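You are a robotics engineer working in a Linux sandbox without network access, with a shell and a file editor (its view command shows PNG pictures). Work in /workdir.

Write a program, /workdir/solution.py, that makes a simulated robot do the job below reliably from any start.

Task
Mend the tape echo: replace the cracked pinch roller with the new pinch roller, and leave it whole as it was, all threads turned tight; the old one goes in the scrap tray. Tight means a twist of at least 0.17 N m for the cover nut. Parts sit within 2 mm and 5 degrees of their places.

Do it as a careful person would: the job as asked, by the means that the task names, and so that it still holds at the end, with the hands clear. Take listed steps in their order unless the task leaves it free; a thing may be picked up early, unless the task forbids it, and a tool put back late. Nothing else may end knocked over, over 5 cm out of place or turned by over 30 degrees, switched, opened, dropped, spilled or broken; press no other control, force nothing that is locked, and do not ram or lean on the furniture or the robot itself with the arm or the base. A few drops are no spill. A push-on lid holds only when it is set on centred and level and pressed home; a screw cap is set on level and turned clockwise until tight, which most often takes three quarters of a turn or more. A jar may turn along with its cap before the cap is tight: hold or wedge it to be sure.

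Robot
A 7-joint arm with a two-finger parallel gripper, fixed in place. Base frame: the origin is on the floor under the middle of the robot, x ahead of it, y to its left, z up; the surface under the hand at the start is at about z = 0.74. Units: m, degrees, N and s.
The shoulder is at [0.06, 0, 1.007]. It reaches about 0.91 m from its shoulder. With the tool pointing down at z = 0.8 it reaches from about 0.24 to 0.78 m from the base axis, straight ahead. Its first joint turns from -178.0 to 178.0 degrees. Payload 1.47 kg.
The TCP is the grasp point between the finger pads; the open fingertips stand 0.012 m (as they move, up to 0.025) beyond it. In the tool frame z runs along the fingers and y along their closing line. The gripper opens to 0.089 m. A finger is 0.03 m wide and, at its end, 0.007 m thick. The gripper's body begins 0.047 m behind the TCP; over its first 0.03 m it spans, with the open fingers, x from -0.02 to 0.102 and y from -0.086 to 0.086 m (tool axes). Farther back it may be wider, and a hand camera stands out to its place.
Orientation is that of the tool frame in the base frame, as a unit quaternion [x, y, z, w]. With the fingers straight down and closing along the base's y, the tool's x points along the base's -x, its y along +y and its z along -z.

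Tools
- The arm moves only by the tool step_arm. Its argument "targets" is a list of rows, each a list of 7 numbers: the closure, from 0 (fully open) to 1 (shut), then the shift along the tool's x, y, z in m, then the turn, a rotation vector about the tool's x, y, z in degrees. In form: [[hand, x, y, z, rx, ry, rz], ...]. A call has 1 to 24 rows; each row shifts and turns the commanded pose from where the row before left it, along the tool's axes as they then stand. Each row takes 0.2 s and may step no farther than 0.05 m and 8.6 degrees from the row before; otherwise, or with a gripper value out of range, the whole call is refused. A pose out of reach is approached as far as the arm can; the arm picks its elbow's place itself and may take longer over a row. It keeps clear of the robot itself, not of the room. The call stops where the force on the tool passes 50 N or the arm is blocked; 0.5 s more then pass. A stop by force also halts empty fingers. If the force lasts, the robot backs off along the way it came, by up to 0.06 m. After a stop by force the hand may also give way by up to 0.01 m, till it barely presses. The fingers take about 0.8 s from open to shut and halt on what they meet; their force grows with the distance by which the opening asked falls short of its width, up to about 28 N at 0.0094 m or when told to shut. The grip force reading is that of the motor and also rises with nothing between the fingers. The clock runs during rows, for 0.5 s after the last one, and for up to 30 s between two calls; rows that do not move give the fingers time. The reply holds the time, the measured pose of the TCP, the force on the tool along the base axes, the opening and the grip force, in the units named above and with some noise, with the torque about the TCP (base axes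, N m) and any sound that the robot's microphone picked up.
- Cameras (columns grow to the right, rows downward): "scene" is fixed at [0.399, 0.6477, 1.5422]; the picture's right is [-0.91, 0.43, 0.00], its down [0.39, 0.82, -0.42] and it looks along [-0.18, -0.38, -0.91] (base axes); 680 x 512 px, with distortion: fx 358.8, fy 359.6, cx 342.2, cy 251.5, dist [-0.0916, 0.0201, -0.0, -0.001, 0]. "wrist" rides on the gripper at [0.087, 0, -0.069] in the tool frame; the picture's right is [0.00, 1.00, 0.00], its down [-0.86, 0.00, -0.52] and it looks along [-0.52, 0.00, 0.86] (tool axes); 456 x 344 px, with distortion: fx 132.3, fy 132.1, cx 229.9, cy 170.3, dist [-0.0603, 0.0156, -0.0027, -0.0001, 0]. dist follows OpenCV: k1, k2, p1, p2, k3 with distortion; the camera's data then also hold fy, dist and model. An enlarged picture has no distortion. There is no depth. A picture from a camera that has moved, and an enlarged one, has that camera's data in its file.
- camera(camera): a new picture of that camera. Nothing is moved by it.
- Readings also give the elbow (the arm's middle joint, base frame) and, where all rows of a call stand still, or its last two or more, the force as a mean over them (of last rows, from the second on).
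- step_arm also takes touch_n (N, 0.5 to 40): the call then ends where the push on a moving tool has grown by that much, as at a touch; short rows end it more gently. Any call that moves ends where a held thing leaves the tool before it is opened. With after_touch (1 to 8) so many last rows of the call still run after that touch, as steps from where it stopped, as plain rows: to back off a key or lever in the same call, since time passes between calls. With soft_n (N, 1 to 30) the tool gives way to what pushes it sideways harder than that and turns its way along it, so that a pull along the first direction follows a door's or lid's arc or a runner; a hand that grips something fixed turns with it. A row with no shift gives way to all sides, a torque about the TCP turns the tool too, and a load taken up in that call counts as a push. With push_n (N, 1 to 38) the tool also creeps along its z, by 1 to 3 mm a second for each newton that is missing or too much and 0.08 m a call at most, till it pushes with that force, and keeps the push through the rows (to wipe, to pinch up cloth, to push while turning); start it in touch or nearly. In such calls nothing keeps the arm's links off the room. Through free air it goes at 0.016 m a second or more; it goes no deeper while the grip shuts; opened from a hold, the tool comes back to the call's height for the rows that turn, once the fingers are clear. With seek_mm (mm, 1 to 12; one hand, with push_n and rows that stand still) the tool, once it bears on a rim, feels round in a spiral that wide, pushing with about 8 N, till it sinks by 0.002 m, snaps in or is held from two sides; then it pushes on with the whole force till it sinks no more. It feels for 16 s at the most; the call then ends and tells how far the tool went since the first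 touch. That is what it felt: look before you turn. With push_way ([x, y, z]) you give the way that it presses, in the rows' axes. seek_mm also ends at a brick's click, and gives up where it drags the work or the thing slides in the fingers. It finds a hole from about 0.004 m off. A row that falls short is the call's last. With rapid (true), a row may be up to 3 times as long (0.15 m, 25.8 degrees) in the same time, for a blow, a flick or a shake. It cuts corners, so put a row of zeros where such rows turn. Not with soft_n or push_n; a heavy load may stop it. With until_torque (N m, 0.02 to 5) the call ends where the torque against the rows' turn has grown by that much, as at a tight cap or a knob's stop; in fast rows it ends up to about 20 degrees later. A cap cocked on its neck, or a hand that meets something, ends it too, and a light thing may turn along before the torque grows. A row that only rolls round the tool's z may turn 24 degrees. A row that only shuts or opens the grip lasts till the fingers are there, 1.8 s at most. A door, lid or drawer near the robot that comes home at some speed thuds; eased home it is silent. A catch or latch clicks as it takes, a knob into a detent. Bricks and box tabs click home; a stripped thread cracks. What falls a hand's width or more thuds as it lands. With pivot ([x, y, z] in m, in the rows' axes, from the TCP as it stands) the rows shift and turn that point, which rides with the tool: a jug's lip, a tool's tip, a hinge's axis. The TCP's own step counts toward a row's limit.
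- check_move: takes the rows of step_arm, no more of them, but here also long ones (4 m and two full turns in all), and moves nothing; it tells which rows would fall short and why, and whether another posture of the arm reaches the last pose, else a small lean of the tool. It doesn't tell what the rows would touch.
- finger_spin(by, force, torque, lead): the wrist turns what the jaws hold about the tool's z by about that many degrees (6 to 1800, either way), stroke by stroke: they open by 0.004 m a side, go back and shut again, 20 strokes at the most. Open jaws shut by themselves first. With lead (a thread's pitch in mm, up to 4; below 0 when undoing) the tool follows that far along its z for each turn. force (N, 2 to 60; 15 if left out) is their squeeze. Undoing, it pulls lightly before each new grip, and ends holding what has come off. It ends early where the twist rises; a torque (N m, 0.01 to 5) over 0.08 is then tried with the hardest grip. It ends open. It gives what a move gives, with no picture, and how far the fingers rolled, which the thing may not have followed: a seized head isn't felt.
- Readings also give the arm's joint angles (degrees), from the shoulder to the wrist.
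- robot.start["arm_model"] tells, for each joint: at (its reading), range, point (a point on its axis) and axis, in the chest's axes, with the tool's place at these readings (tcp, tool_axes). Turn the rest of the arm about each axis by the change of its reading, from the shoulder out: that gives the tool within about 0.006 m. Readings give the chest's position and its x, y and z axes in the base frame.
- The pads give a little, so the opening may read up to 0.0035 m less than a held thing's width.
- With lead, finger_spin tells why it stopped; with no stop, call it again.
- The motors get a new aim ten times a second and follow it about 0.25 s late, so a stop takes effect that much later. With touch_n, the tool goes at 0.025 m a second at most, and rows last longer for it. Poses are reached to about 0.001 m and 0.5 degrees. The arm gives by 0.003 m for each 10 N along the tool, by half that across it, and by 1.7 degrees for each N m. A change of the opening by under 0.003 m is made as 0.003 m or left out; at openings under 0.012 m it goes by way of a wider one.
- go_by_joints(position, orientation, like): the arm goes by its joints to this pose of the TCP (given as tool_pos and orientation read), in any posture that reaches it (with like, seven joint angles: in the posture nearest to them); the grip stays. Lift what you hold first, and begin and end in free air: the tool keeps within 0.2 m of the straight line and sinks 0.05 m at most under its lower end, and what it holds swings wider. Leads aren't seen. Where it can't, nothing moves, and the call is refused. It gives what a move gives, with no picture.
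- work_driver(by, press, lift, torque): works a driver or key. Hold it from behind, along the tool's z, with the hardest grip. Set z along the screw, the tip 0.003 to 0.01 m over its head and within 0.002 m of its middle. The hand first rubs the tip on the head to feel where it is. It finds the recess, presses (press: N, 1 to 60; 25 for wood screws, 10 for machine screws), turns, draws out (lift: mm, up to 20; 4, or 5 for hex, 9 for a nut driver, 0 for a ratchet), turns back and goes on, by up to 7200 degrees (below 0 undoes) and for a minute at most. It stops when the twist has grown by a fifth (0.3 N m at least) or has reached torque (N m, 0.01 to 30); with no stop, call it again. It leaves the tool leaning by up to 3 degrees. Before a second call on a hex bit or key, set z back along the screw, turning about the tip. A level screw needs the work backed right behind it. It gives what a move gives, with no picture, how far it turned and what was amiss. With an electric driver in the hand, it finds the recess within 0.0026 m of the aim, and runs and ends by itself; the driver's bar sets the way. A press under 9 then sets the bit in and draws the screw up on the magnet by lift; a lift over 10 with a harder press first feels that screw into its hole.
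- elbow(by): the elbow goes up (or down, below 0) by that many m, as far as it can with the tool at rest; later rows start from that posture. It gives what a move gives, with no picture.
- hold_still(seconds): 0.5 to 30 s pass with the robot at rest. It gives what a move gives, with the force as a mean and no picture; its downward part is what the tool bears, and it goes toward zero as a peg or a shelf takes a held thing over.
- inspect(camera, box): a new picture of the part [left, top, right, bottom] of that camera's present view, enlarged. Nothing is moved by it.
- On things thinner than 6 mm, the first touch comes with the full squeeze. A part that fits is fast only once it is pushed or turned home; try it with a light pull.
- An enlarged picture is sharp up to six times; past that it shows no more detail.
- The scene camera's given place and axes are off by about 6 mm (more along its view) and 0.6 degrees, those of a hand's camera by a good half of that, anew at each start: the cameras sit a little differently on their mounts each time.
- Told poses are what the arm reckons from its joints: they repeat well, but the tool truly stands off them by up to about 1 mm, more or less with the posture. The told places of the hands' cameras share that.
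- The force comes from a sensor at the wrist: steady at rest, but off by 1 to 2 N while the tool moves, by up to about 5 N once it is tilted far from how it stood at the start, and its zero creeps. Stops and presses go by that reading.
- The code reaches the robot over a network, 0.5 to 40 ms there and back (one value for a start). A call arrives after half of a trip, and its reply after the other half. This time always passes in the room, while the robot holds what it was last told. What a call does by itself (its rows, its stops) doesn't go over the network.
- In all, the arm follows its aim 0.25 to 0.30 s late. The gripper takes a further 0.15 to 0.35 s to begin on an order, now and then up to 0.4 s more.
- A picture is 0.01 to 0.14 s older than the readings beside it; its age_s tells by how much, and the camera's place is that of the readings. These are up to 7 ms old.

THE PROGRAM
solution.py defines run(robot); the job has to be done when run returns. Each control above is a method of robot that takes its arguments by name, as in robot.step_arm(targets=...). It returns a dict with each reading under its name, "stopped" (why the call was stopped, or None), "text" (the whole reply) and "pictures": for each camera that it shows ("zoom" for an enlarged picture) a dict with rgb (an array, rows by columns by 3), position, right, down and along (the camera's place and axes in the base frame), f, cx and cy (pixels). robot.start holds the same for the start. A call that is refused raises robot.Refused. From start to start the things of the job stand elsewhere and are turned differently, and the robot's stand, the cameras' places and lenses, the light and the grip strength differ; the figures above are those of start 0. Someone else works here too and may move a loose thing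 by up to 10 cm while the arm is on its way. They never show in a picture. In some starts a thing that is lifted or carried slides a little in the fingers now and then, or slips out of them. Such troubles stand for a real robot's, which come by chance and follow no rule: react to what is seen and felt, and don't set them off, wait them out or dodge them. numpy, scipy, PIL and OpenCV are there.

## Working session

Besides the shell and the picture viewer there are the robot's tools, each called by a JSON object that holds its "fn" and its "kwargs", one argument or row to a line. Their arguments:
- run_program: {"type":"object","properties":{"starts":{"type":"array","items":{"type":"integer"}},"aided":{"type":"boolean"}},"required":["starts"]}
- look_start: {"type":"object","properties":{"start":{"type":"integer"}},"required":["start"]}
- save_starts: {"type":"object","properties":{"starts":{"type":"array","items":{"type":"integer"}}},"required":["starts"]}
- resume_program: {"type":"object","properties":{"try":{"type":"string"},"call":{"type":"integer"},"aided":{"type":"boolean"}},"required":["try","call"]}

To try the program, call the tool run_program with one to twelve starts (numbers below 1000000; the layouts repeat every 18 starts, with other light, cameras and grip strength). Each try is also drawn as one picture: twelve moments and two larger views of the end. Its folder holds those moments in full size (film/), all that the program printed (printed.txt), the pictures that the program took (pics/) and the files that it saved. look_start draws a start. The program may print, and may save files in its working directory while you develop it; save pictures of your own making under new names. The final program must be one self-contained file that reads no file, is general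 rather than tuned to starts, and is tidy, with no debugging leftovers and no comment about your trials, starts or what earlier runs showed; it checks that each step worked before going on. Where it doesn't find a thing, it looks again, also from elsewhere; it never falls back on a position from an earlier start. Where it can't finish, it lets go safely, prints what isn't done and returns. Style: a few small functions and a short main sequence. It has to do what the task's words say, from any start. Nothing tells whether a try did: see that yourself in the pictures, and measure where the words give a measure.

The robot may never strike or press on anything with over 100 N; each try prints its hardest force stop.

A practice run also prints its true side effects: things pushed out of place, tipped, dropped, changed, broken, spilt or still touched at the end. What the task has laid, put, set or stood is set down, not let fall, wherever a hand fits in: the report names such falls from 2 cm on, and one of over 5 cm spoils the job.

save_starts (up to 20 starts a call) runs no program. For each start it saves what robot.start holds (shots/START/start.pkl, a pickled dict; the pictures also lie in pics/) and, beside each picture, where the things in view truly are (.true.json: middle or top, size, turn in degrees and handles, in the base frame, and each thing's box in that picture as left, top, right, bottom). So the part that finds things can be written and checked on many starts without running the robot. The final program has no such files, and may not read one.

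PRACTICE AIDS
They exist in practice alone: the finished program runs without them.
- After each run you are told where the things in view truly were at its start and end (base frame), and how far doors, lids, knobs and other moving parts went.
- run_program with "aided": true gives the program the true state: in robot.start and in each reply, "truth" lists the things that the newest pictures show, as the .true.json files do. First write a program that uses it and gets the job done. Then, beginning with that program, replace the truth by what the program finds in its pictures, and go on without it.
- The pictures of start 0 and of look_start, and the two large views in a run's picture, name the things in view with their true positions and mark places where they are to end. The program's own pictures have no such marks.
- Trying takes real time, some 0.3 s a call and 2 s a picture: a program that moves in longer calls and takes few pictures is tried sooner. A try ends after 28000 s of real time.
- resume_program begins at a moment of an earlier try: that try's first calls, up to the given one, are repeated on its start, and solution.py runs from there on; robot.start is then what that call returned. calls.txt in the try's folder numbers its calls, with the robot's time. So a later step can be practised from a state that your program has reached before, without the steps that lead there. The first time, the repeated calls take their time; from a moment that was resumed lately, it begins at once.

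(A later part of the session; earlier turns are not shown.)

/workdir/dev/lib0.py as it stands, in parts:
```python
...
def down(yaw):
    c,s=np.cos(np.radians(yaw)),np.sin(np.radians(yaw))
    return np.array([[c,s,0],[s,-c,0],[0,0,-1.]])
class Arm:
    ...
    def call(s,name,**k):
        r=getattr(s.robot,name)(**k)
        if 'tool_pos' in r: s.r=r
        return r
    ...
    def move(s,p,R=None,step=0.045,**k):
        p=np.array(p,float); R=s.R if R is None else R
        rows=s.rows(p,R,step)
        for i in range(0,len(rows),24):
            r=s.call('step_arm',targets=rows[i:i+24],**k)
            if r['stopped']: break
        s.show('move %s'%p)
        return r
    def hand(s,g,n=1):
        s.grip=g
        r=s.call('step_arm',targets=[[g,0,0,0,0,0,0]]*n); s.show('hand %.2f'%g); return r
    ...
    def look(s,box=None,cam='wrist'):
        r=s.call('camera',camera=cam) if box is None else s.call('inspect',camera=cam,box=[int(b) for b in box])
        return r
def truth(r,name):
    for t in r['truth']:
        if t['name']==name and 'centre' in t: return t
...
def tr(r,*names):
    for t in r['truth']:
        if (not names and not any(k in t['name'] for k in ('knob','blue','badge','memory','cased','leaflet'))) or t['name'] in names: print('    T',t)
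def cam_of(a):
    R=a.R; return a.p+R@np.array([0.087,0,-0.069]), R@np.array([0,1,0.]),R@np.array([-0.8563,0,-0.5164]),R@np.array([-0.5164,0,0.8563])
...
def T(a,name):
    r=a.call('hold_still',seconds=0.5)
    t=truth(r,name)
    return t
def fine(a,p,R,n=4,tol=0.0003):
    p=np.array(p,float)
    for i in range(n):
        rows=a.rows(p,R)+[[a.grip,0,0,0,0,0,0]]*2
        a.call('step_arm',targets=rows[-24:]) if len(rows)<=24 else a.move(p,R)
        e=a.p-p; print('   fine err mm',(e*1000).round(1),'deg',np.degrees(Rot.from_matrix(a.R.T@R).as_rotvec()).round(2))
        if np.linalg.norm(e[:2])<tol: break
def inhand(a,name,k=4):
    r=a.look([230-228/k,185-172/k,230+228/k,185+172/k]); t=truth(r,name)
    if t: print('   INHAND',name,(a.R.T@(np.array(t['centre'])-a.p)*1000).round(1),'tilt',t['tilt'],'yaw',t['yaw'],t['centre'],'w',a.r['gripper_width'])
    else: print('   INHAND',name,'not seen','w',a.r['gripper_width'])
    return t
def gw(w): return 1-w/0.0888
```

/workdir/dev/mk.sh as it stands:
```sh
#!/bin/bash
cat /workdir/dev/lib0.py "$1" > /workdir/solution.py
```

{"fn": "resume_program", "kwargs": {
  "try": "008_start0",
  "call": 148,
  "aided": true
}}

```text
start 0: the program ran to its end; ended at 631 s after 45 calls; force stops 0; side effects: echo cover is still touched; echo nut is still touched; picture: runs/009_start0/film.png
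truly, at the start (base frame, m): tape echo middle [0.463, 0.444, 0.8], turned -78.0 degrees; new pinch roller middle [0.248, 0.506, 0.747], turned -134.0 degrees; head cover middle [0.428, 0.437, 0.827], turned -78.0 degrees; cover nut middle [0.428, 0.437, 0.855], turned -78.0 degrees; scrap tray top [0.251, 0.636, 0.744], turned 86.0 degrees; tape echo time knob middle [0.375, 0.425, 0.778], turned to 135.0 degrees (shut 0.0, open 270.0); tape echo repeat knob middle [0.384, 0.384, 0.778], turned to 135.0 degrees (shut 0.0, open 270.0); tape echo mix knob middle [0.393, 0.343, 0.778], turned to 135.0 degrees (shut 0.0, open 270.0); scrap tray middle [0.251, 0.636, 0.753], turned 86.0 degrees
truly, at the end (base frame, m): tape echo middle [0.463, 0.444, 0.8], turned -78.0 degrees; head cover middle [0.428, 0.436, 0.827], turned -78.0 degrees; cover nut middle [0.428, 0.437, 0.855], turned -134.0 degrees; cracked pinch roller middle [0.251, 0.637, 0.751], turned -78.0 degrees; scrap tray top [0.251, 0.636, 0.744], turned 86.0 degrees; tape echo time knob middle [0.375, 0.425, 0.778], turned to 135.0 degrees (shut 0.0, open 270.0); scrap tray middle [0.251, 0.636, 0.753], turned 86.0 degrees; memory stick pack middle [0.626, 0.251, 0.748], turned 39.0 degrees; badge tin middle [0.555, 0.18, 0.749], turned -33.0 degrees; cased cassette middle [0.727, 0.333, 0.775], turned 45.0 degrees; tape echo leaflet middle [0.687, 0.671, 0.873], turned -30.0 degrees; blue card box left side middle [0.696, 0.2, 0.741], turned to 0.0 degrees (shut 90.0, open 0.0); blue card box left front ear middle [0.624, 0.128, 0.741], turned to -0.0 degrees (shut 90.0, open 0.0); blue card box left back ear middle [0.766, 0.269, 0.741], turned to 0.0 degrees (shut 90.0, open 0.0); blue card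 box left lid wing middle [0.842, 0.331, 0.741], turned to 0.0 degrees (shut 90.0, open 0.0)
truly, parts that move: tape echo time knob turns from 0 (shut) to 270 (open) degrees: 135 at the start, 135 to 135 on the way, 135 at the end; tape echo repeat knob turns from 0 (shut) to 270 (open) degrees: 135 at the start, 135 to 135 on the way, 135 at the end; tape echo mix knob turns from 0 (shut) to 270 (open) degrees: 135 at the start, 135 to 135 on the way, 135 at the end; blue card box left front ear turns from 90 (shut) to 0 (open) degrees: -0 at the start, -0 to -0 on the way, -0 at the end; blue card box left side turns from 90 (shut) to 0 (open) degrees: 0 at the start, 0 to 0 on the way, 0 at the end; blue card box left back ear turns from 90 (shut) to 0 (open) degrees: 0 at the start, 0 to 0 on the way, 0 at the end; blue card box left lid wing turns from 90 (shut) to 0 (open) degrees: 0 at the start, 0 to 0 on the way, 0 at the end
.01] / gripper_width: 0.024 / grip_force: 27.9 / joints allow a turn about the tool's z of: [230.0, -160.0] / the tool went since the first touch: [0.0003, -0.0005, -0.0002]
   INHAND cover nut [ 0.  -0.  19.7] tilt 0 yaw -85.0 [0.428, 0.437, 0.861] w 0.024
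   >> clock: 489.4 / tool_pos: [0.4277, 0.4367, 0.8788] / force: [0.8, -0.2, -0.3] / mean force: [0.64, -0.13, -0.4] / moment: [0.01, 0.12, 0.01] / gripper_width: 0.0359 / grip_force: 0.0 / fingers rolled: 720.0 / strokes: 5
   INHAND cover nut [ 0.  -0.3 19.8] tilt 0 yaw -85.0 [0.428, 0.437, 0.859] w 0.0359
   >> clock: 540.0 / tool_pos: [0.4277, 0.4366, 0.8774] / force: [0.6, 0.3, -0.8] / mean force: [0.64, 0.33, -0.67] / moment: [-0.05, 0.08, 0.01] / gripper_width: 0.0359 / grip_force: 0.1 / fingers rolled: 720.0 / strokes: 5
   INHAND cover nut [-0.  -0.  20.4] tilt 0 yaw -86.0 [0.428, 0.437, 0.857] w 0.0359
   >> clock: 590.0 / tool_pos: [0.4272, 0.4367, 0.8747] / force: [0.8, 0.4, -0.9] / mean force: [0.79, 0.2, -0.77] / moment: [-0.06, 0.11, 0.0] / gripper_width: 0.0367 / grip_force: 0.1 / fingers rolled: 720.0 / strokes: 5
   INHAND cover nut [ 0.2 -0.3 19.7] tilt 0 yaw -90.0 [0.428, 0.437, 0.855] w 0.0367
   >> clock: 615.2 / tool_pos: [0.4277, 0.4365, 0.8736] / force: [0.7, 0.3, -0.6] / mean force: [0.81, 0.38, -0.56] / moment: [-0.04, 0.1, 0.01] / gripper_width: 0.0365 / grip_force: 0.0 / fingers rolled: 58.0 / strokes: 3 / stopped: the twist at the wrist rose to the torque asked for
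   INHAND cover nut [-0.1 -0.2 18.6] tilt 0 yaw -139.0 [0.428, 0.437, 0.855] w 0.0365
hand 1.00 | t 616.6 p [0.4278, 0.4365, 0.8738] yaw 18.6 F [0.1, -0.7, 0.7] M [-0.1, 0.04, 0.05] w 0.0219 gf 27.4 j [36.6, 24.0, 15.2, 102.4, -8.0, 52.9, 36.5]  
   >> undo [-0.17, 0.18, -0.03] [0.4, 0.0, 0.5] yaw 18.9
   >> undo [-0.3, 0.15, -0.02] [1.3, 1.5, -0.5] yaw 19.3
   >> undo [-0.14, 0.21, -0.09] [0.4, 0.1, 0.1] yaw 19.8
   >> undo [-0.13, 0.01, -0.13] [1.1, 1.8, -0.3] yaw 20.3
   >> undo [-0.08, -0.08, -0.02] [0.3, -0.2, -0.1] yaw 21.2
   >> undo [-0.03, 0.01, -0.12] [1.0, -0.1, -0.5] yaw 21.6
   >> undo [0.06, 0.03, -0.13] [0.8, -0.4, -0.5] yaw 22.0
   >> undo [0.04, 0.02, -0.14] [0.9, 0.1, -0.4] yaw 22.4
   >> undo [0.04, 0.27, -0.09] [1.4, 1.1, -0.5] yaw 23.0
   >> undo [-0.22, 0.06, 0.01] [-0.1, -0.1, 0.4] yaw 23.6
   >> undo [-0.14, 0.17, 0.02] [0.5, 0.3, -0.5] yaw 24.0
   >> undo [-0.17, -0.01, -0.05] [-0.2, -0.5, 0.3] yaw 24.4
   INHAND cover nut [-0.1 -0.1 18.6] tilt 0 yaw -134.0 [0.428, 0.437, 0.855] w 0.0224
```

```bash
cd /workdir; d=$(ls -d runs/* | tail -1); grep -E ">>|INHAND|  T " $d/printed.txt | sed -e 's/joints allow[^]]*]//' | cut -c1-420 | head -14; tail -3 $d/calls.txt
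```

```text
   INHAND cover nut [-0.2 -0.3 19.8] tilt 0 yaw -80.0 [0.3, 0.4, 0.887] w 0.024
   INHAND cover nut [-0.   0.1 19.6] tilt 0 yaw -80.0 [0.428, 0.437, 0.872] w 0.024
   >> clock: 430.8 / tool_pos: [0.4279, 0.4373, 0.8809] / force: [0.2, 0.4, -0.1] / moment: [-0.05, 0.04, 0.03] / gripper_width: 0.024 / grip_force: 28.0 /  / stopped in row 7: the force on the tool changed by as much as was asked; the commanded pose now lies on the row's line, as far along as the tool got
   INHAND cover nut [-0.3  0.1 19.9] tilt 0 yaw -80.0 [0.428, 0.437, 0.861] w 0.024
   >> clock: 448.0 / tool_pos: [0.4281, 0.4368, 0.8807] / force: [-0.5, 2.7, 4.4] / mean force: [0.29, 0.43, 2.88] / moment: [-0.03, 0.16, 0.01] / gripper_width: 0.024 / grip_force: 27.9 /  / the tool went since the first touch: [0.0003, -0.0005, -0.0002]
   INHAND cover nut [ 0.  -0.  19.7] tilt 0 yaw -85.0 [0.428, 0.437, 0.861] w 0.024
   >> clock: 489.4 / tool_pos: [0.4277, 0.4367, 0.8788] / force: [0.8, -0.2, -0.3] / mean force: [0.64, -0.13, -0.4] / moment: [0.01, 0.12, 0.01] / gripper_width: 0.0359 / grip_force: 0.0 / fingers rolled: 720.0 / strokes: 5
   INHAND cover nut [ 0.  -0.3 19.8] tilt 0 yaw -85.0 [0.428, 0.437, 0.859] w 0.0359
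   >> clock: 540.0 / tool_pos: [0.4277, 0.4366, 0.8774] / force: [0.6, 0.3, -0.8] / mean force: [0.64, 0.33, -0.67] / moment: [-0.05, 0.08, 0.01] / gripper_width: 0.0359 / grip_force: 0.1 / fingers rolled: 720.0 / strokes: 5
   INHAND cover nut [-0.  -0.  20.4] tilt 0 yaw -86.0 [0.428, 0.437, 0.857] w 0.0359
   >> clock: 590.0 / tool_pos: [0.4272, 0.4367, 0.8747] / force: [0.8, 0.4, -0.9] / mean force: [0.79, 0.2, -0.77] / moment: [-0.06, 0.11, 0.0] / gripper_width: 0.0367 / grip_force: 0.1 / fingers rolled: 720.0 / strokes: 5
   INHAND cover nut [ 0.2 -0.3 19.7] tilt 0 yaw -90.0 [0.428, 0.437, 0.855] w 0.0367
   >> clock: 615.2 / tool_pos: [0.4277, 0.4365, 0.8736] / force: [0.7, 0.3, -0.6] / mean force: [0.81, 0.38, -0.56] / moment: [-0.04, 0.1, 0.01] / gripper_width: 0.0365 / grip_force: 0.0 / fingers rolled: 58.0 / strokes: 3 / stopped: the twist at the wrist rose to the torque asked for
   INHAND cover nut [-0.1 -0.2 18.6] tilt 0 yaw -139.0 [0.428, 0.437, 0.855] w 0.0365
191 629.4 s step_arm
192 630.5 s step_arm
193 630.5 s inspect
```

```bash
cd /workdir; cat > dev/e8.py <<'E'
def run(robot):
    a=Arm(robot)
    nut=np.array(truth(robot.start,'cover nut')['centre']); yaw=truth(robot.start,'head cover')['yaw']
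    R=down(yaw+180)
    a.move([nut[0],nut[1],1.0],R); a.hand(0.55); a.move([nut[0],nut[1],0.90],R); fine(a,[nut[0],nut[1],0.875],R); a.hand(1.)
    still=[[1.,0,0,0,0,0,0]]
    def turn(d,n):
        out=[]
        for i in range(n):
            r=a.call('step_arm',targets=[[1,0,0,0,0,0,d]]+still*2)
            out.append('%.1f:%.2f%s'%(np.degrees(np.arctan2(a.R[1,0],a.R[0,0])),r['moment'][2],r.get('heard','')))
        print(' '.join(out), r['gripper_width'], r['force']); inhand(a,'cover nut')
    turn(-3,20); turn(3,20); turn(3,20); turn(3,20)
E
dev/mk.sh dev/e8.py
```

```text
(no output)
```

{"fn": "run_program", "kwargs": {
  "starts": [0,7],
  "aided": true
}}

```text
start 0: the program ran to its end; ended at 105 s after 92 calls; force stops 0; side effects: echo nut is still touched; picture: runs/010_start0/film.png
truly, at the start (base frame, m): tape echo middle [0.463, 0.444, 0.8], turned -78.0 degrees; new pinch roller middle [0.248, 0.506, 0.747], turned -134.0 degrees; head cover middle [0.428, 0.437, 0.827], turned -78.0 degrees; cover nut middle [0.428, 0.437, 0.855], turned -78.0 degrees; scrap tray top [0.251, 0.636, 0.744], turned 86.0 degrees; tape echo time knob middle [0.375, 0.425, 0.778], turned to 135.0 degrees (shut 0.0, open 270.0); tape echo repeat knob middle [0.384, 0.384, 0.778], turned to 135.0 degrees (shut 0.0, open 270.0); tape echo mix knob middle [0.393, 0.343, 0.778], turned to 135.0 degrees (shut 0.0, open 270.0); scrap tray middle [0.251, 0.636, 0.753], turned 86.0 degrees
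truly, at the end (base frame, m): tape echo middle [0.463, 0.444, 0.8], turned -78.0 degrees; new pinch roller middle [0.248, 0.506, 0.747], turned -134.0 degrees; head cover middle [0.428, 0.437, 0.827], turned -78.0 degrees; cover nut middle [0.428, 0.437, 0.855], turned -101.0 degrees; scrap tray top [0.251, 0.636, 0.744], turned 86.0 degrees; tape echo time knob middle [0.375, 0.425, 0.778], turned to 135.0 degrees (shut 0.0, open 270.0); scrap tray middle [0.251, 0.636, 0.753], turned 86.0 degrees; memory stick pack middle [0.626, 0.251, 0.748], turned 39.0 degrees; badge tin middle [0.555, 0.18, 0.749], turned -33.0 degrees; cased cassette middle [0.727, 0.333, 0.775], turned 45.0 degrees; tape echo leaflet middle [0.687, 0.671, 0.873], turned -30.0 degrees; blue card box left side middle [0.696, 0.2, 0.741], turned to 0.0 degrees (shut 90.0, open 0.0); blue card box left front ear middle [0.624, 0.128, 0.741], turned to -0.0 degrees (shut 90.0, open 0.0); blue card box left back ear middle [0.766, 0.269, 0.741], turned to 0.0 degrees (shut 90.0, open 0.0); blue card box left lid wing middle [0.842, 0.331, 0.741], turned to 0.0 degrees (shut 90.0, open 0.0)
truly, parts that move: tape echo time knob turns from 0 (shut) to 270 (open) degrees: 135 at the start, 135 to 135 on the way, 135 at the end; tape echo repeat knob turns from 0 (shut) to 270 (open) degrees: 135 at the start, 135 to 135 on the way, 135 at the end; tape echo mix knob turns from 0 (shut) to 270 (open) degrees: 135 at the start, 135 to 135 on the way, 135 at the end; blue card box left side turns from 90 (shut) to 0 (open) degrees: 0 at the start, 0 to 0 on the way, 0 at the end; blue card box left front ear turns from 90 (shut) to 0 (open) degrees: -0 at the start, -0 to -0 on the way, -0 at the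 end; blue card box left back ear turns from 90 (shut) to 0 (open) degrees: 0 at the start, 0 to 0 on the way, 0 at the end; blue card box left lid wing turns from 90 (shut) to 0 (open) degrees: 0 at the start, 0 to 0 on the way, 0 at the end
move [0.428 0.437 1.   ] | t 2.6 p [0.4278, 0.4375, 1.0002] yaw 101.9 F [0.2, -0.1, 0.1] M [0.0, 0.03, 0.0] w 0.0888 gf 0.0 j [59.1, 19.6, -11.3, 86.5, 3.9, 74.6, -54.5]  
hand 0.55 | t 4.1 p [0.4277, 0.437, 1.0] yaw 102.0 F [-0.3, 0.0, -0.1] M [-0.01, -0.03, 0.0] w 0.04 gf 0.2 j [59.1, 19.1, -11.2, 87.2, 3.9, 73.9, -54.6]  
move [0.428 0.437 0.9  ] | t 5.3 p [0.4286, 0.4365, 0.9003] yaw 102.0 F [0.3, -0.4, 0.2] M [0.06, 0.05, 0.01] w 0.04 gf 0.2 j [61.0, 23.2, -13.0, 98.2, 6.0, 59.2, -56.1]  
   fine err mm [-0.4  0.5 -0.4] deg [-0.07 -0.09  0.02]
   fine err mm [ 0.3 -0.9 -0.3] deg [ 0.31  0.19 -0.07]
   fine err mm [-0.4  0.6  0. ] deg [0.   0.   0.02]
   fine err mm [-0.3  0.6  0.1] deg [0.   0.   0.02]
hand 1.00 | t 11.1 p [0.428, 0.436, 0.8753] yaw 102.0 F [-2.4, -3.1, 1.9] M [-0.03, 0.08, 0.03] w 0.024 gf 27.5 j [60.6, 24.9, -12.4, 100.1, 6.3, 55.8, -56.3]  
104.7:-0.08 107.8:-0.04 110.9:0.01 113.9:-0.01 116.9:-0.03 120.0:-0.02 122.8:-0.02 125.9:0.01 128.8:0.02 132.1:-0.02 135.0:-0.01 137.9:-0.02 141.0:0.01 144.0:-0.01 147.0:0.01 149.9:0.01 152.9:-0.01 155.9:0.01 158.7:0.00 161.8:-0.01 0.024 [0.2, 0.2, -0.1]
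   INHAND cover nut [ 0.5  0.5 20.3] tilt 0 yaw -18.0 [0.428, 0.437, 0.855] w 0.024
159.0:0.01 156.1:0.01 153.0:0.00 150.2:0.01 147.2:0.00 143.8:0.00 140.8:0.02 137.9:0.00 135.0:0.04 131.8:0.00 128.9:0.03 126.1:-0.01 123.1:0.01 120.0:0.03 116.9:0.02 113.8:0.03 111.1:0.02 108.3:0.09 105.1:0.10 102.2:0.06 0.024 [-1.0, -1.7, 0.2]
   INHAND cover nut [ 0.9  0.3 20.1] tilt 0 yaw -77.0 [0.428, 0.437, 0.855] w 0.024
99.2:0.08 96.2:0.08 93.2:-0.02 89.8:0.04 87.0:-0.02 84.0:-0.08 81.1:-0.11 78.2:0.06 75.4:0.10 72.5:0.09 69.5:0.22 66.5:0.07 63.5:0.32 60.4:0.10 57.5:0.41 54.3:0.34 51.6:0.21 48.3:0.22 45.3:0.17 42.3:0.16 0.024 [0.3, 0.2, 0.3]
   INHAND cover nut [-0.4 -0.2 20.4] tilt 0 yaw -98.0 [0.428, 0.437, 0.855] w 0.024
39.4:0.13 36.3:0.20 33.4:0.17 30.3:0.14 27.2:0.07 23.9:-0.05 20.9:-0.09 17.9:-0.08 15.1:-0.09 12.5:0.31 9.5:0.29 6.5:0.34 3.4:0.20 0.5:0.30 -2.5:0.28 -5.7:0.20 -8.9:0.15 -11.6:0.16 -14.7:0.17 -17.9:0.07 0.0235 [0.3, 1.0, -0.2]
   INHAND cover nut [-0.2 -0.4 20.9] tilt 0 yaw -101.0 [0.428, 0.437, 0.855] w 0.0235

start 7: the program ran to its end; ended at 107 s after 92 calls; force stops 0; side effects: echo nut is still touched; picture: runs/010_start7/film.png
truly, at the start (base frame, m): tape echo middle [0.588, -0.016, 0.8], turned -93.0 degrees; new pinch roller middle [0.544, 0.167, 0.747], turned 36.0 degrees; head cover middle [0.552, -0.014, 0.827], turned -93.0 degrees; cover nut middle [0.552, -0.014, 0.855], turned -93.0 degrees; scrap tray top [0.71, 0.205, 0.744], turned -90.0 degrees; tape echo time knob middle [0.498, -0.012, 0.778], turned to 135.0 degrees (shut 0.0, open 270.0); tape echo repeat knob middle [0.497, -0.054, 0.778], turned to 135.0 degrees (shut 0.0, open 270.0); tape echo mix knob middle [0.495, -0.096, 0.778], turned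 to 135.0 degrees (shut 0.0, open 270.0)
truly, at the end (base frame, m): tape echo middle [0.588, -0.016, 0.8], turned -93.0 degrees; new pinch roller middle [0.544, 0.167, 0.747], turned 36.0 degrees; head cover middle [0.552, -0.014, 0.827], turned -93.0 degrees; cover nut middle [0.552, -0.014, 0.855], turned -116.0 degrees; scrap tray top [0.71, 0.205, 0.744], turned -90.0 degrees; tape echo time knob middle [0.498, -0.012, 0.778], turned to 135.0 degrees (shut 0.0, open 270.0); tape echo repeat knob middle [0.497, -0.054, 0.778], turned to 135.0 degrees (shut 0.0, open 270.0); tape echo mix knob middle [0.495, -0.096, 0.778], turned to 135.0 degrees (shut 0.0, open 270.0); scrap tray middle [0.71, 0.205, 0.753], turned -90.0 degrees; badge tin middle [0.52, -0.315, 0.749], turned -78.0 degrees; memory stick pack middle [0.62, -0.315, 0.748], turned -6.0 degrees; cased cassette middle [0.75, -0.329, 0.775], turned 0.0 degrees; tape echo leaflet middle [0.94, 0.086, 0.873], turned -88.0 degrees; blue card box left front ear middle [0.532, -0.401, 0.741], turned to -0.0 degrees (shut 90.0, open 0.0); blue card box left side middle [0.633, -0.401, 0.741], turned to 0.0 degrees (shut 90.0, open 0.0)
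truly, parts that move: tape echo time knob turns from 0 (shut) to 270 (open) degrees: 135 at the start, 135 to 135 on the way, 135 at the end; tape echo repeat knob turns from 0 (shut) to 270 (open) degrees: 135 at the start, 135 to 135 on the way, 135 at the end; tape echo mix knob turns from 0 (shut) to 270 (open) degrees: 135 at the start, 135 to 135 on the way, 135 at the end; blue card box left front ear turns from 90 (shut) to 0 (open) degrees: -0 at the start, -0 to -0 on the way, -0 at the end; blue card box left side turns from 90 (shut) to 0 (open) degrees: 0 at the start, 0 to 0 on the way, 0 at the end; blue card box left back ear turns from 90 (shut) to 0 (open) degrees: 0 at the start, 0 to 0 on the way, 0 at the end
move [ 0.552 -0.014  1.   ] | t 3.0 p [0.5526, -0.0148, 0.9998] yaw 86.9 F [0.3, 0.0, -0.1] M [-0.02, 0.04, 0.0] w 0.0888 gf 0.1 j [102.1, -24.4, -92.1, 106.5, -25.3, 74.1, -69.7]  
hand 0.55 | t 4.6 p [0.5522, -0.0139, 1.0001] yaw 86.9 F [0.3, -0.1, -0.1] M [0.03, 0.05, 0.0] w 0.04 gf 0.1 j [101.9, -24.4, -91.8, 106.7, -25.3, 74.0, -69.6]  
move [ 0.552 -0.014  0.9  ] | t 5.9 p [0.5511, -0.0145, 0.8993] yaw 86.9 F [-0.2, 0.1, 0.0] M [-0.02, -0.03, 0.0] w 0.04 gf 0.0 j [108.8, -29.5, -102.6, 116.7, -33.3, 60.7, -64.7]  
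   fine err mm [0.8 0.  0. ] deg [-0.32  0.01  0.41]
   fine err mm [-0.7  0.2  0. ] deg [ 0.24 -0.09 -0.08]
   fine err mm [ 0.4  0.2 -0.1] deg [ 0.24 -0.09 -0.08]
   fine err mm [-0.1 -0.2  0.2] deg [-0.31  0.49 -0.08]
hand 1.00 | t 12.0 p [0.5524, -0.0142, 0.8753] yaw 86.9 F [2.6, 0.5, -0.1] M [0.0, -0.31, -0.03] w 0.0241 gf 27.7 j [112.2, -31.4, -106.5, 117.6, -36.4, 58.6, -62.7]  
89.8:-0.11 92.9:-0.05 95.8:-0.04 98.6:-0.02 101.8:-0.02 104.9:-0.02 107.8:0.00 110.9:0.00 113.8:-0.02 116.8:-0.01 119.7:-0.02 123.0:-0.01 125.7:-0.01 128.9:-0.02 131.7:-0.03 134.7:-0.02 137.7:0.00 141.0:-0.02 143.9:-0.02 146.9:-0.03 0.0241 [3.7, 0.4, -0.6]
   INHAND cover nut [ 0.8 -0.4 20.5] tilt 0 yaw -33.0 [0.552, -0.014, 0.855] w 0.0241
144.0:0.02 141.0:0.02 137.9:0.02 135.1:0.02 131.8:0.03 129.1:0.01 125.9:0.01 123.1:0.01 120.1:0.02 117.0:0.01 114.2:0.02 111.2:0.01 108.0:0.01 105.0:0.01 102.2:0.02 99.2:0.03 96.2:0.02 93.0:0.06 90.0:0.09 87.2:0.09 0.0241 [-0.2, -0.3, 0.4]
   INHAND cover nut [ 0.3 -0.3 20.3] tilt 0 yaw -92.0 [0.552, -0.014, 0.855] w 0.0241
84.3:0.13 81.2:0.12 78.1:0.05 75.0:0.04 72.0:-0.05 69.1:0.01 65.6:-0.11 63.3:0.16 60.3:0.09 57.4:0.23 54.5:0.28 51.2:0.14 48.5:0.26 45.6:0.28 42.6:0.33 39.4:0.24 36.4:0.24 33.2:0.19 30.4:0.20 27.3:0.22 0.0241 [-0.4, 0.4, 0.4]
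   INHAND cover nut [ 0.  -0.3 19.8] tilt 0 yaw -112.0 [0.552, -0.014, 0.855] w 0.0241
24.4:0.18 21.2:0.07 18.3:0.12 15.2:0.05 11.9:0.01 9.2:0.03 6.0:-0.04 3.0:0.04 0.3:0.11 -2.4:0.28 -5.5:0.27 -8.5:0.26 -11.7:0.29 -14.6:0.33 -17.7:0.22 -20.7:0.20 -23.5:0.15 -26.8:0.11 -29.5:0.11 -33.0:0.13 0.0237 [0.7, 3.2, -6.0]
   INHAND cover nut [ 0.5  0.6 18.5] tilt 0 yaw -116.0 [0.552, -0.014, 0.855] w 0.0237
```

```bash
cd /workdir; cat > dev/e9.py <<'E'
def run(robot):
    a=Arm(robot)
    nut=np.array(truth(robot.start,'cover nut')['centre']); yaw=truth(robot.start,'head cover')['yaw']
    R=down(yaw+180)
    a.show=lambda t:None
    a.move([nut[0],nut[1],1.0],R); a.hand(0.55); a.move([nut[0],nut[1],0.90],R); a.move([nut[0],nut[1],0.874],R)
    still=[[1.,0,0,0,0,0,0]]
    def ny():
        r=a.look([190,150,270,210]); return truth(r,'cover nut')['yaw']-yaw
    r=a.call('finger_spin',by=-60,lead=-1.0,torque=0.6); print('undo',ny())
    for tq in (0.1,0.17,0.25,0.25,0.35,0.35,0.5,0.8,1.5):
        r=a.call('finger_spin',by=180,lead=1.0,torque=tq); print('tq',tq,'nut',ny(),r['stopped'],r.get('heard'),r.get('fingers rolled'),r.get('strokes'),r['clock'],r['tool_pos'])
    print(r.keys())
    a.hand(1.)
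    out=[]
    for i in range(25):
        r=a.call('step_arm',targets=[[1,0,0,0,0,0,-2]]); out.append('%.2f'%r['moment'][2])
        if i%5==4: out.append('[%d]'%ny())
    print(*out)
E
dev/mk.sh dev/e9.py
```

```text
(no output)
```

{"fn": "run_program", "kwargs": {
  "starts": [7],
  "aided": true
}}

```text
start 7: the program ran to its end; ended at 172 s after 55 calls; force stops 0; side effects: echo nut is still touched; picture: runs/011_start7/film.png
truly, at the start (base frame, m): tape echo middle [0.588, -0.016, 0.8], turned -93.0 degrees; new pinch roller middle [0.544, 0.167, 0.747], turned 36.0 degrees; head cover middle [0.552, -0.014, 0.827], turned -93.0 degrees; cover nut middle [0.552, -0.014, 0.855], turned -93.0 degrees; scrap tray top [0.71, 0.205, 0.744], turned -90.0 degrees; tape echo time knob middle [0.498, -0.012, 0.778], turned to 135.0 degrees (shut 0.0, open 270.0); tape echo repeat knob middle [0.497, -0.054, 0.778], turned to 135.0 degrees (shut 0.0, open 270.0); tape echo mix knob middle [0.495, -0.096, 0.778], turned to 135.0 degrees (shut 0.0, open 270.0)
truly, at the end (base frame, m): tape echo middle [0.588, -0.016, 0.8], turned -93.0 degrees; new pinch roller middle [0.544, 0.167, 0.747], turned 36.0 degrees; head cover middle [0.552, -0.014, 0.827], turned -93.0 degrees; cover nut middle [0.552, -0.014, 0.855], turned 168.0 degrees; scrap tray top [0.71, 0.205, 0.744], turned -90.0 degrees; tape echo time knob middle [0.498, -0.012, 0.778], turned to 135.0 degrees (shut 0.0, open 270.0); tape echo repeat knob middle [0.497, -0.054, 0.778], turned to 135.0 degrees (shut 0.0, open 270.0); tape echo mix knob middle [0.495, -0.096, 0.778], turned to 135.0 degrees (shut 0.0, open 270.0); scrap tray middle [0.71, 0.205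, 0.753], turned -90.0 degrees; badge tin middle [0.52, -0.315, 0.749], turned -78.0 degrees; memory stick pack middle [0.62, -0.315, 0.748], turned -6.0 degrees; cased cassette middle [0.75, -0.329, 0.775], turned 0.0 degrees; tape echo leaflet middle [0.94, 0.086, 0.873], turned -88.0 degrees; blue card box left front ear middle [0.532, -0.401, 0.741], turned to -0.0 degrees (shut 90.0, open 0.0); blue card box left side middle [0.633, -0.401, 0.741], turned to 0.0 degrees (shut 90.0, open 0.0)
truly, parts that move: tape echo time knob turns from 0 (shut) to 270 (open) degrees: 135 at the start, 135 to 135 on the way, 135 at the end; tape echo repeat knob turns from 0 (shut) to 270 (open) degrees: 135 at the start, 135 to 135 on the way, 135 at the end; tape echo mix knob turns from 0 (shut) to 270 (open) degrees: 135 at the start, 135 to 135 on the way, 135 at the end; blue card box left front ear turns from 90 (shut) to 0 (open) degrees: -0 at the start, -0 to -0 on the way, -0 at the end; blue card box left side turns from 90 (shut) to 0 (open) degrees: 0 at the start, 0 to 0 on the way, 0 at the end; blue card box left back ear turns from 90 (shut) to 0 (open) degrees: 0 at the start, 0 to 0 on the way, 0 at the end
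undo 60.0
tq 0.1 nut 5.0 the twist at the wrist rose to the torque asked for None 40.0 2 27.5 [0.5525, -0.0139, 0.8741]
tq 0.17 nut -1.0 the twist at the wrist rose to the torque asked for None 16.0 2 40.5 [0.5526, -0.0142, 0.8736]
tq 0.25 nut -7.0 the twist at the wrist rose to the torque asked for None 1.0 2 52.5 [0.5526, -0.0144, 0.8734]
tq 0.25 nut -11.0 the twist at the wrist rose to the torque asked for None 1.0 2 65.0 [0.5525, -0.0143, 0.8733]
tq 0.35 nut -58.0 the twist at the wrist rose to the torque asked for None 64.0 2 81.3 [0.5522, -0.0139, 0.8733]
tq 0.35 nut -58.0 the twist at the wrist rose to the torque asked for None 1.0 2 93.4 [0.5524, -0.0137, 0.8733]
tq 0.5 nut 259.0 None None 180.0 2 104.1 [0.552, -0.0155, 0.873]
tq 0.8 nut 257.0 None None 180.0 3 127.8 [0.5518, -0.0145, 0.8729]
tq 1.5 nut 256.0 None None 180.0 3 150.9 [0.5527, -0.0141, 0.8732]
dict_keys(['stopped', 'text', 'clock', 'tool_pos', 'orientation', 'force', 'mean force', 'moment', 'gripper_width', 'grip_force', 'joint angles', 'elbow', 'chest position', 'chest axes', 'fingers rolled', 'strokes', 'truth', 'pictures'])
-0.33 -0.40 -0.36 -0.33 -0.33 [258] -0.30 -0.31 -0.30 -0.29 -0.23 [260] -0.24 -0.20 -0.21 -0.15 -0.15 [260] -0.13 -0.13 -0.10 -0.08 -0.03 [261] -0.02 0.01 0.03 -0.15 -0.19 [261]
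```

```bash
cd /workdir; cat > dev/e10.py <<'E'
import json
def run(robot):
    a=Arm(robot); a.show=lambda t: print('  ',t,a.r['tool_pos'],a.r['force'],a.r['gripper_width'],a.r['stopped'][:90],a.r.get('heard','')) if a.r['stopped'] else (print('   HEARD',a.r['heard'],t) if a.r.get('heard') else None)
    known={}; meta=[]
    def upd(r):
        for t in r['truth']:
            k=t['name']
            if 'size' not in t: continue
            c=t.get('centre') or t['top']
            if 'top' in t: t=dict(t,centre=c); 
            known[k]=t
    def shot(tag,box=None,cam='wrist'):
        r=a.look(box,cam); upd(r)
        meta.append(dict(tag=tag,pic=list(r['pictures'].values())[0],truth=r['truth'],tool=a.p,R=a.R,w=a.r['gripper_width'],j=a.r['joint angles']))
        pickle.dump([dict(m,pic={k:v for k,v in m['pic'].items() if k!='rgb'}) for m in meta],open('meta.pkl','wb'))
        return r
    def zoom(tag,P,k):
        c,r,d,al=cam_of(a); v=np.array(P)-c
        u=230+132.3*(v@r)/(v@al); w=170+132.3*(v@d)/(v@al)
        return shot(tag,[u-228/k,w-172/k,u+228/k,w+172/k])
    def held(name,tag='held'):
        r=shot(tag+' '+name,[230-57,185-43,230+57,185+43]); t=truth(r,name)
        off=(a.R.T@(np.array(t['centre'])-a.p)*1000).round(1) if t else None
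        print('INHAND',tag,name,off,t and ('tilt',t['tilt'],t['centre']),'w',a.r['gripper_width'],'gf',a.r['grip_force'],'t',a.r['clock'])
        if a.r['gripper_width']<0.01 or t is None or np.linalg.norm(off)>60:
            a.move(a.p+[0,0,0.08]); r=shot('lost'); tr(r,name); r=shot('lost',cam='scene'); tr(r,name); raise StopIteration
        return t
    def go(p,yaw):
        y0=np.degrees(np.arctan2(a.R[1,0],a.R[0,0])); az0=np.degrees(np.arctan2(a.p[1],a.p[0]-0.06)); az=np.degrees(np.arctan2(p[1],p[0]-0.06))
        j=a.r['joint angles']; rel0=j[6]
        wrap=lambda x:(x+180)%360-180
        d=-(wrap(az-yaw)-rel0)+(az-az0); d=wrap(yaw-y0)+360*round((d-wrap(yaw-y0))/360)
        n=int(abs(d)//100)+1; p0=a.p
        for i in range(1,n+1): a.move(p0+(np.array(p)-p0)*i/n,down(y0+d*i/n))
    upd(robot.start)
    stud=np.array(known['cover nut']['centre'])*[1,1,0]; yaw=known['head cover']['yaw']; c,s=np.cos(np.radians(yaw)),np.sin(np.radians(yaw))
    E=lambda x,y,z: stud+np.array([c*x-s*y,s*x+c*y,z])
    az=np.degrees(np.arctan2(stud[1],stud[0]-0.06)); rad=np.array([np.cos(np.radians(az)),np.sin(np.radians(az)),0])
    go(stud+[0,0,1.1],az)
    shot('survey')
    for v in (0,100):
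        for u in (0,152,304): shot('tile',[u,v,u+152,v+115])
    N=E(0,0,0.862)
    for p,y in ((E(0,0,1.0),az),(E(0,0,0.91),az-90),(E(0,0,0.91),az),(E(0.04,0,0.91),az),(E(-0.04,-0.05,0.91),az),(E(0,0,0.91),az+90)):
        go(p,y); a.call('hold_still',seconds=0.5); zoom('calib',N,6); 
        if p[2]>0.95 or y!=az: zoom('cover',N,2)
    go(E(0,0,1.0),az)
    roller0=np.array(known['new pinch roller']['centre']); tray0=np.array(known['scrap tray']['centre'])
    pts=np.array([E(0,0.035,0)[:2],roller0[:2],tray0[:2],E(-0.12,-0.04,0)[:2],E(-0.12,0.11,0)[:2]]+([np.array(known['tape echo leaflet']['centre'][:2])] if 'tape echo leaflet' in known else []))
    cand=np.random.RandomState(0).dirichlet(np.ones(len(pts))*0.3,4000)@pts
    def boxd(q,t):
        cc,ss=np.cos(np.radians(t['yaw'])),np.sin(np.radians(t['yaw'])); d=q-np.array(t['centre'][:2])
        l=np.abs(np.stack([d@[cc,ss],d@[-ss,cc]],-1))-np.array(t['size'][:2])/2
        return np.linalg.norm(np.maximum(l,0),axis=-1)
    sc=np.min([boxd(cand,t)-(0.05 if 'leaflet' in k else 0) for k,t in known.items()],0)-np.maximum(0,np.hypot(cand[:,0]-0.06,cand[:,1])-0.68)*3
    spot=np.r_[cand[np.argmax(np.minimum(sc,0.07)-0.02*np.linalg.norm(cand-stud[:2],axis=1))],0]; print('spot',spot)
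    def bestyaw(p):
        z=np.degrees(np.arctan2(p[1],p[0]-0.06)); best=None
        for y in z+np.arange(-165,166,15):
            R=down(y); pp=lambda L:(p+np.array(L)@R.T)[:,:2]
            fing=pp([[x,yy,0] for x in(-.015,.015) for yy in(-.045,0,.045)]); body=pp([[0.1,0,0],[0.06,0,0],[0,.07,0],[0,-.07,0],[-.05,0,0]])
            v=min(min(boxd(fing,known[k]).min() for k in ('tape echo','scrap tray')),0.02)*3+min(min(boxd(body,known[k]).min() for k in ('tape echo','tape echo leaflet') if k in known),0.03)-abs(y-z)*1e-5
            if best is None or v>best[0]: best=(v,y)
        return best[1]
    Yc,Yr=yaw+180,yaw+90; sp=E(0.05,-0.006,0); still=lambda n:[[a.grip,0,0,0,0,0,0]]*n
    def setdown(p,w):
        a.move(p+[0,0,0.012]); a.move(p-[0,0,0.012],step=0.002,touch_n=2); a.hand(gw(w))
    def pick(name,y,w,dz,up):
        for i in range(3):
            p=np.array(known[name]['centre'])+[0,0,dz]
            go([p[0],p[1],max(a.p[2],0.915)],y); a.hand(gw(w)); a.move(p+[0,0,0.045]); zoom('near '+name,p-[0,0,dz],2 if 'cover' in name and 'nut' not in name else 5)
            q=np.array(known[name]['centre'])+[0,0,dz]
            if np.linalg.norm(q-p)<0.004: break
            print('MOVED',name,p,q); a.move([*a.p[:2],0.93]); shot('moved')
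        a.move(q+[0,0,0.02]); a.move(q,step=0.003,touch_n=4); a.hand(1.); held(name,'gripped')
        a.move(q+[0,0,0.015],step=0.002); a.move([q[0],q[1],up]); held(name,'lifted')
    def fit(name,P,y,z0,z1,n):
        go([P[0],P[1],a.p[2]],y); t=held(name,'carried'); off=np.array(t['centre'])-a.p
        a.move(P+[0,0,z0]-off); a.move(P+[0,0,z0]-off); held(name,'above')
        a.move(P+[0,0,z1-0.003]-off,step=0.002,touch_n=3)
        if a.p[2]+off[2]>z1+0.003:
            r=a.call('step_arm',targets=still(4),push_n=n,seek_mm=3); print('   seek',r['stopped'],r.get('heard'),r['clock'])
        held(name,'fitted')
    try:
        go(E(0,0,0.92),az-150); a.hand(0.55); a.move(E(0,0,0.895)); a.move(E(0,0,0.875),step=0.004)
        for i in range(4):
            r=a.call('finger_spin',by=-1800,lead=-1.0,torque=0.6); print('spin',r['stopped'],r['fingers rolled'],r['strokes'],r['clock'],r['tool_pos'],r['joint angles'])
            if r['stopped']: break
        a.grip=1.; held('cover nut','gripped'); a.move([*a.p[:2],0.905],step=0.005); held('cover nut','lifted')
        yn=bestyaw(spot); go(spot+[0,0,0.905],yn); held('cover nut','carried'); setdown(spot+[0,0,0.768],0.04); shot('set nut',[173,142,287,228]); a.move([*a.p[:2],0.92])
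        pick('head cover',Yc,0.075,0.023,0.915)
        go(E(0,0.07,0.915),Yc); held('head cover','carried'); setdown(E(0,0.07,0.858),0.075); a.move([*a.p[:2],0.93]); shot('open',[116,84,344,256])
        go(sp+[0,0,0.93],Yr); zoom('open',sp+[0,0,0.83],2.5)
        pick('roller cap',Yr,0.034,0.022,0.905); zoom('spindle old',sp+[0,0,0.83],6)
        go(E(0.04,0.07,0.905),Yr); held('roller cap','carried'); setdown(E(0.04,0.07,0.883),0.034); a.move([*a.p[:2],0.92])
        pick('cracked pinch roller',Yr,0.036,0.02,0.905); zoom('spindle',sp+[0,0,0.83],6)
        for i in range(2):
            tp=np.array(known['scrap tray']['centre'])*[1,1,0]; go(tp+[0,0,0.905],bestyaw(tp)); zoom('tray',tp+[0,0,0.76],2)
            q=np.array(known['scrap tray']['centre'])*[1,1,0]
            if np.linalg.norm(q-tp)<0.004: break
            print('MOVED tray',tp,q)
        held('cracked pinch roller','carried'); setdown(tp+[0,0,0.771],0.036); a.move([*a.p[:2],0.85]); zoom('in tray',tp+[0,0,0.76],3); a.move([*a.p[:2],0.92])
        pick('new pinch roller',bestyaw(np.array(known['new pinch roller']['centre'])),0.04,0.02,0.905)
        fit('new pinch roller',sp,Yr,0.852,0.823,6); a.hand(gw(0.036)); a.move(sp+[0,0,0.888]); zoom('spindle new',sp+[0,0,0.83],5); a.move(sp+[0,0,0.92])
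        pick('roller cap',Yr,0.034,0.022,0.905)
        fit('roller cap',sp,Yr,0.85,0.837,8); r=a.call('step_arm',targets=still(10),push_n=18); print('push',r.get('heard')); a.hand(gw(0.034)); a.move(sp+[0,0,0.9]); r=zoom('capped',sp+[0,0,0.84],5); tr(r,'roller cap','new pinch roller'); a.move(sp+[0,0,0.93])
        pick('head cover',Yc,0.075,0.023,0.915)
        fit('head cover',stud,Yc,0.875,0.827,6); a.hand(gw(0.075)); a.move([*a.p[:2],0.92]); shot('closed',[116,84,344,256])
        pick('cover nut',yn,0.04,0.02,0.905)
        fit('cover nut',stud,Yc,0.873,0.861,4); a.hand(gw(0.04)); a.move([*a.p[:2],0.92]); zoom('nut on',N,5)
    except StopIteration: print('LOST')
E
dev/mk.sh dev/e10.py
```

```text
(no output)
```

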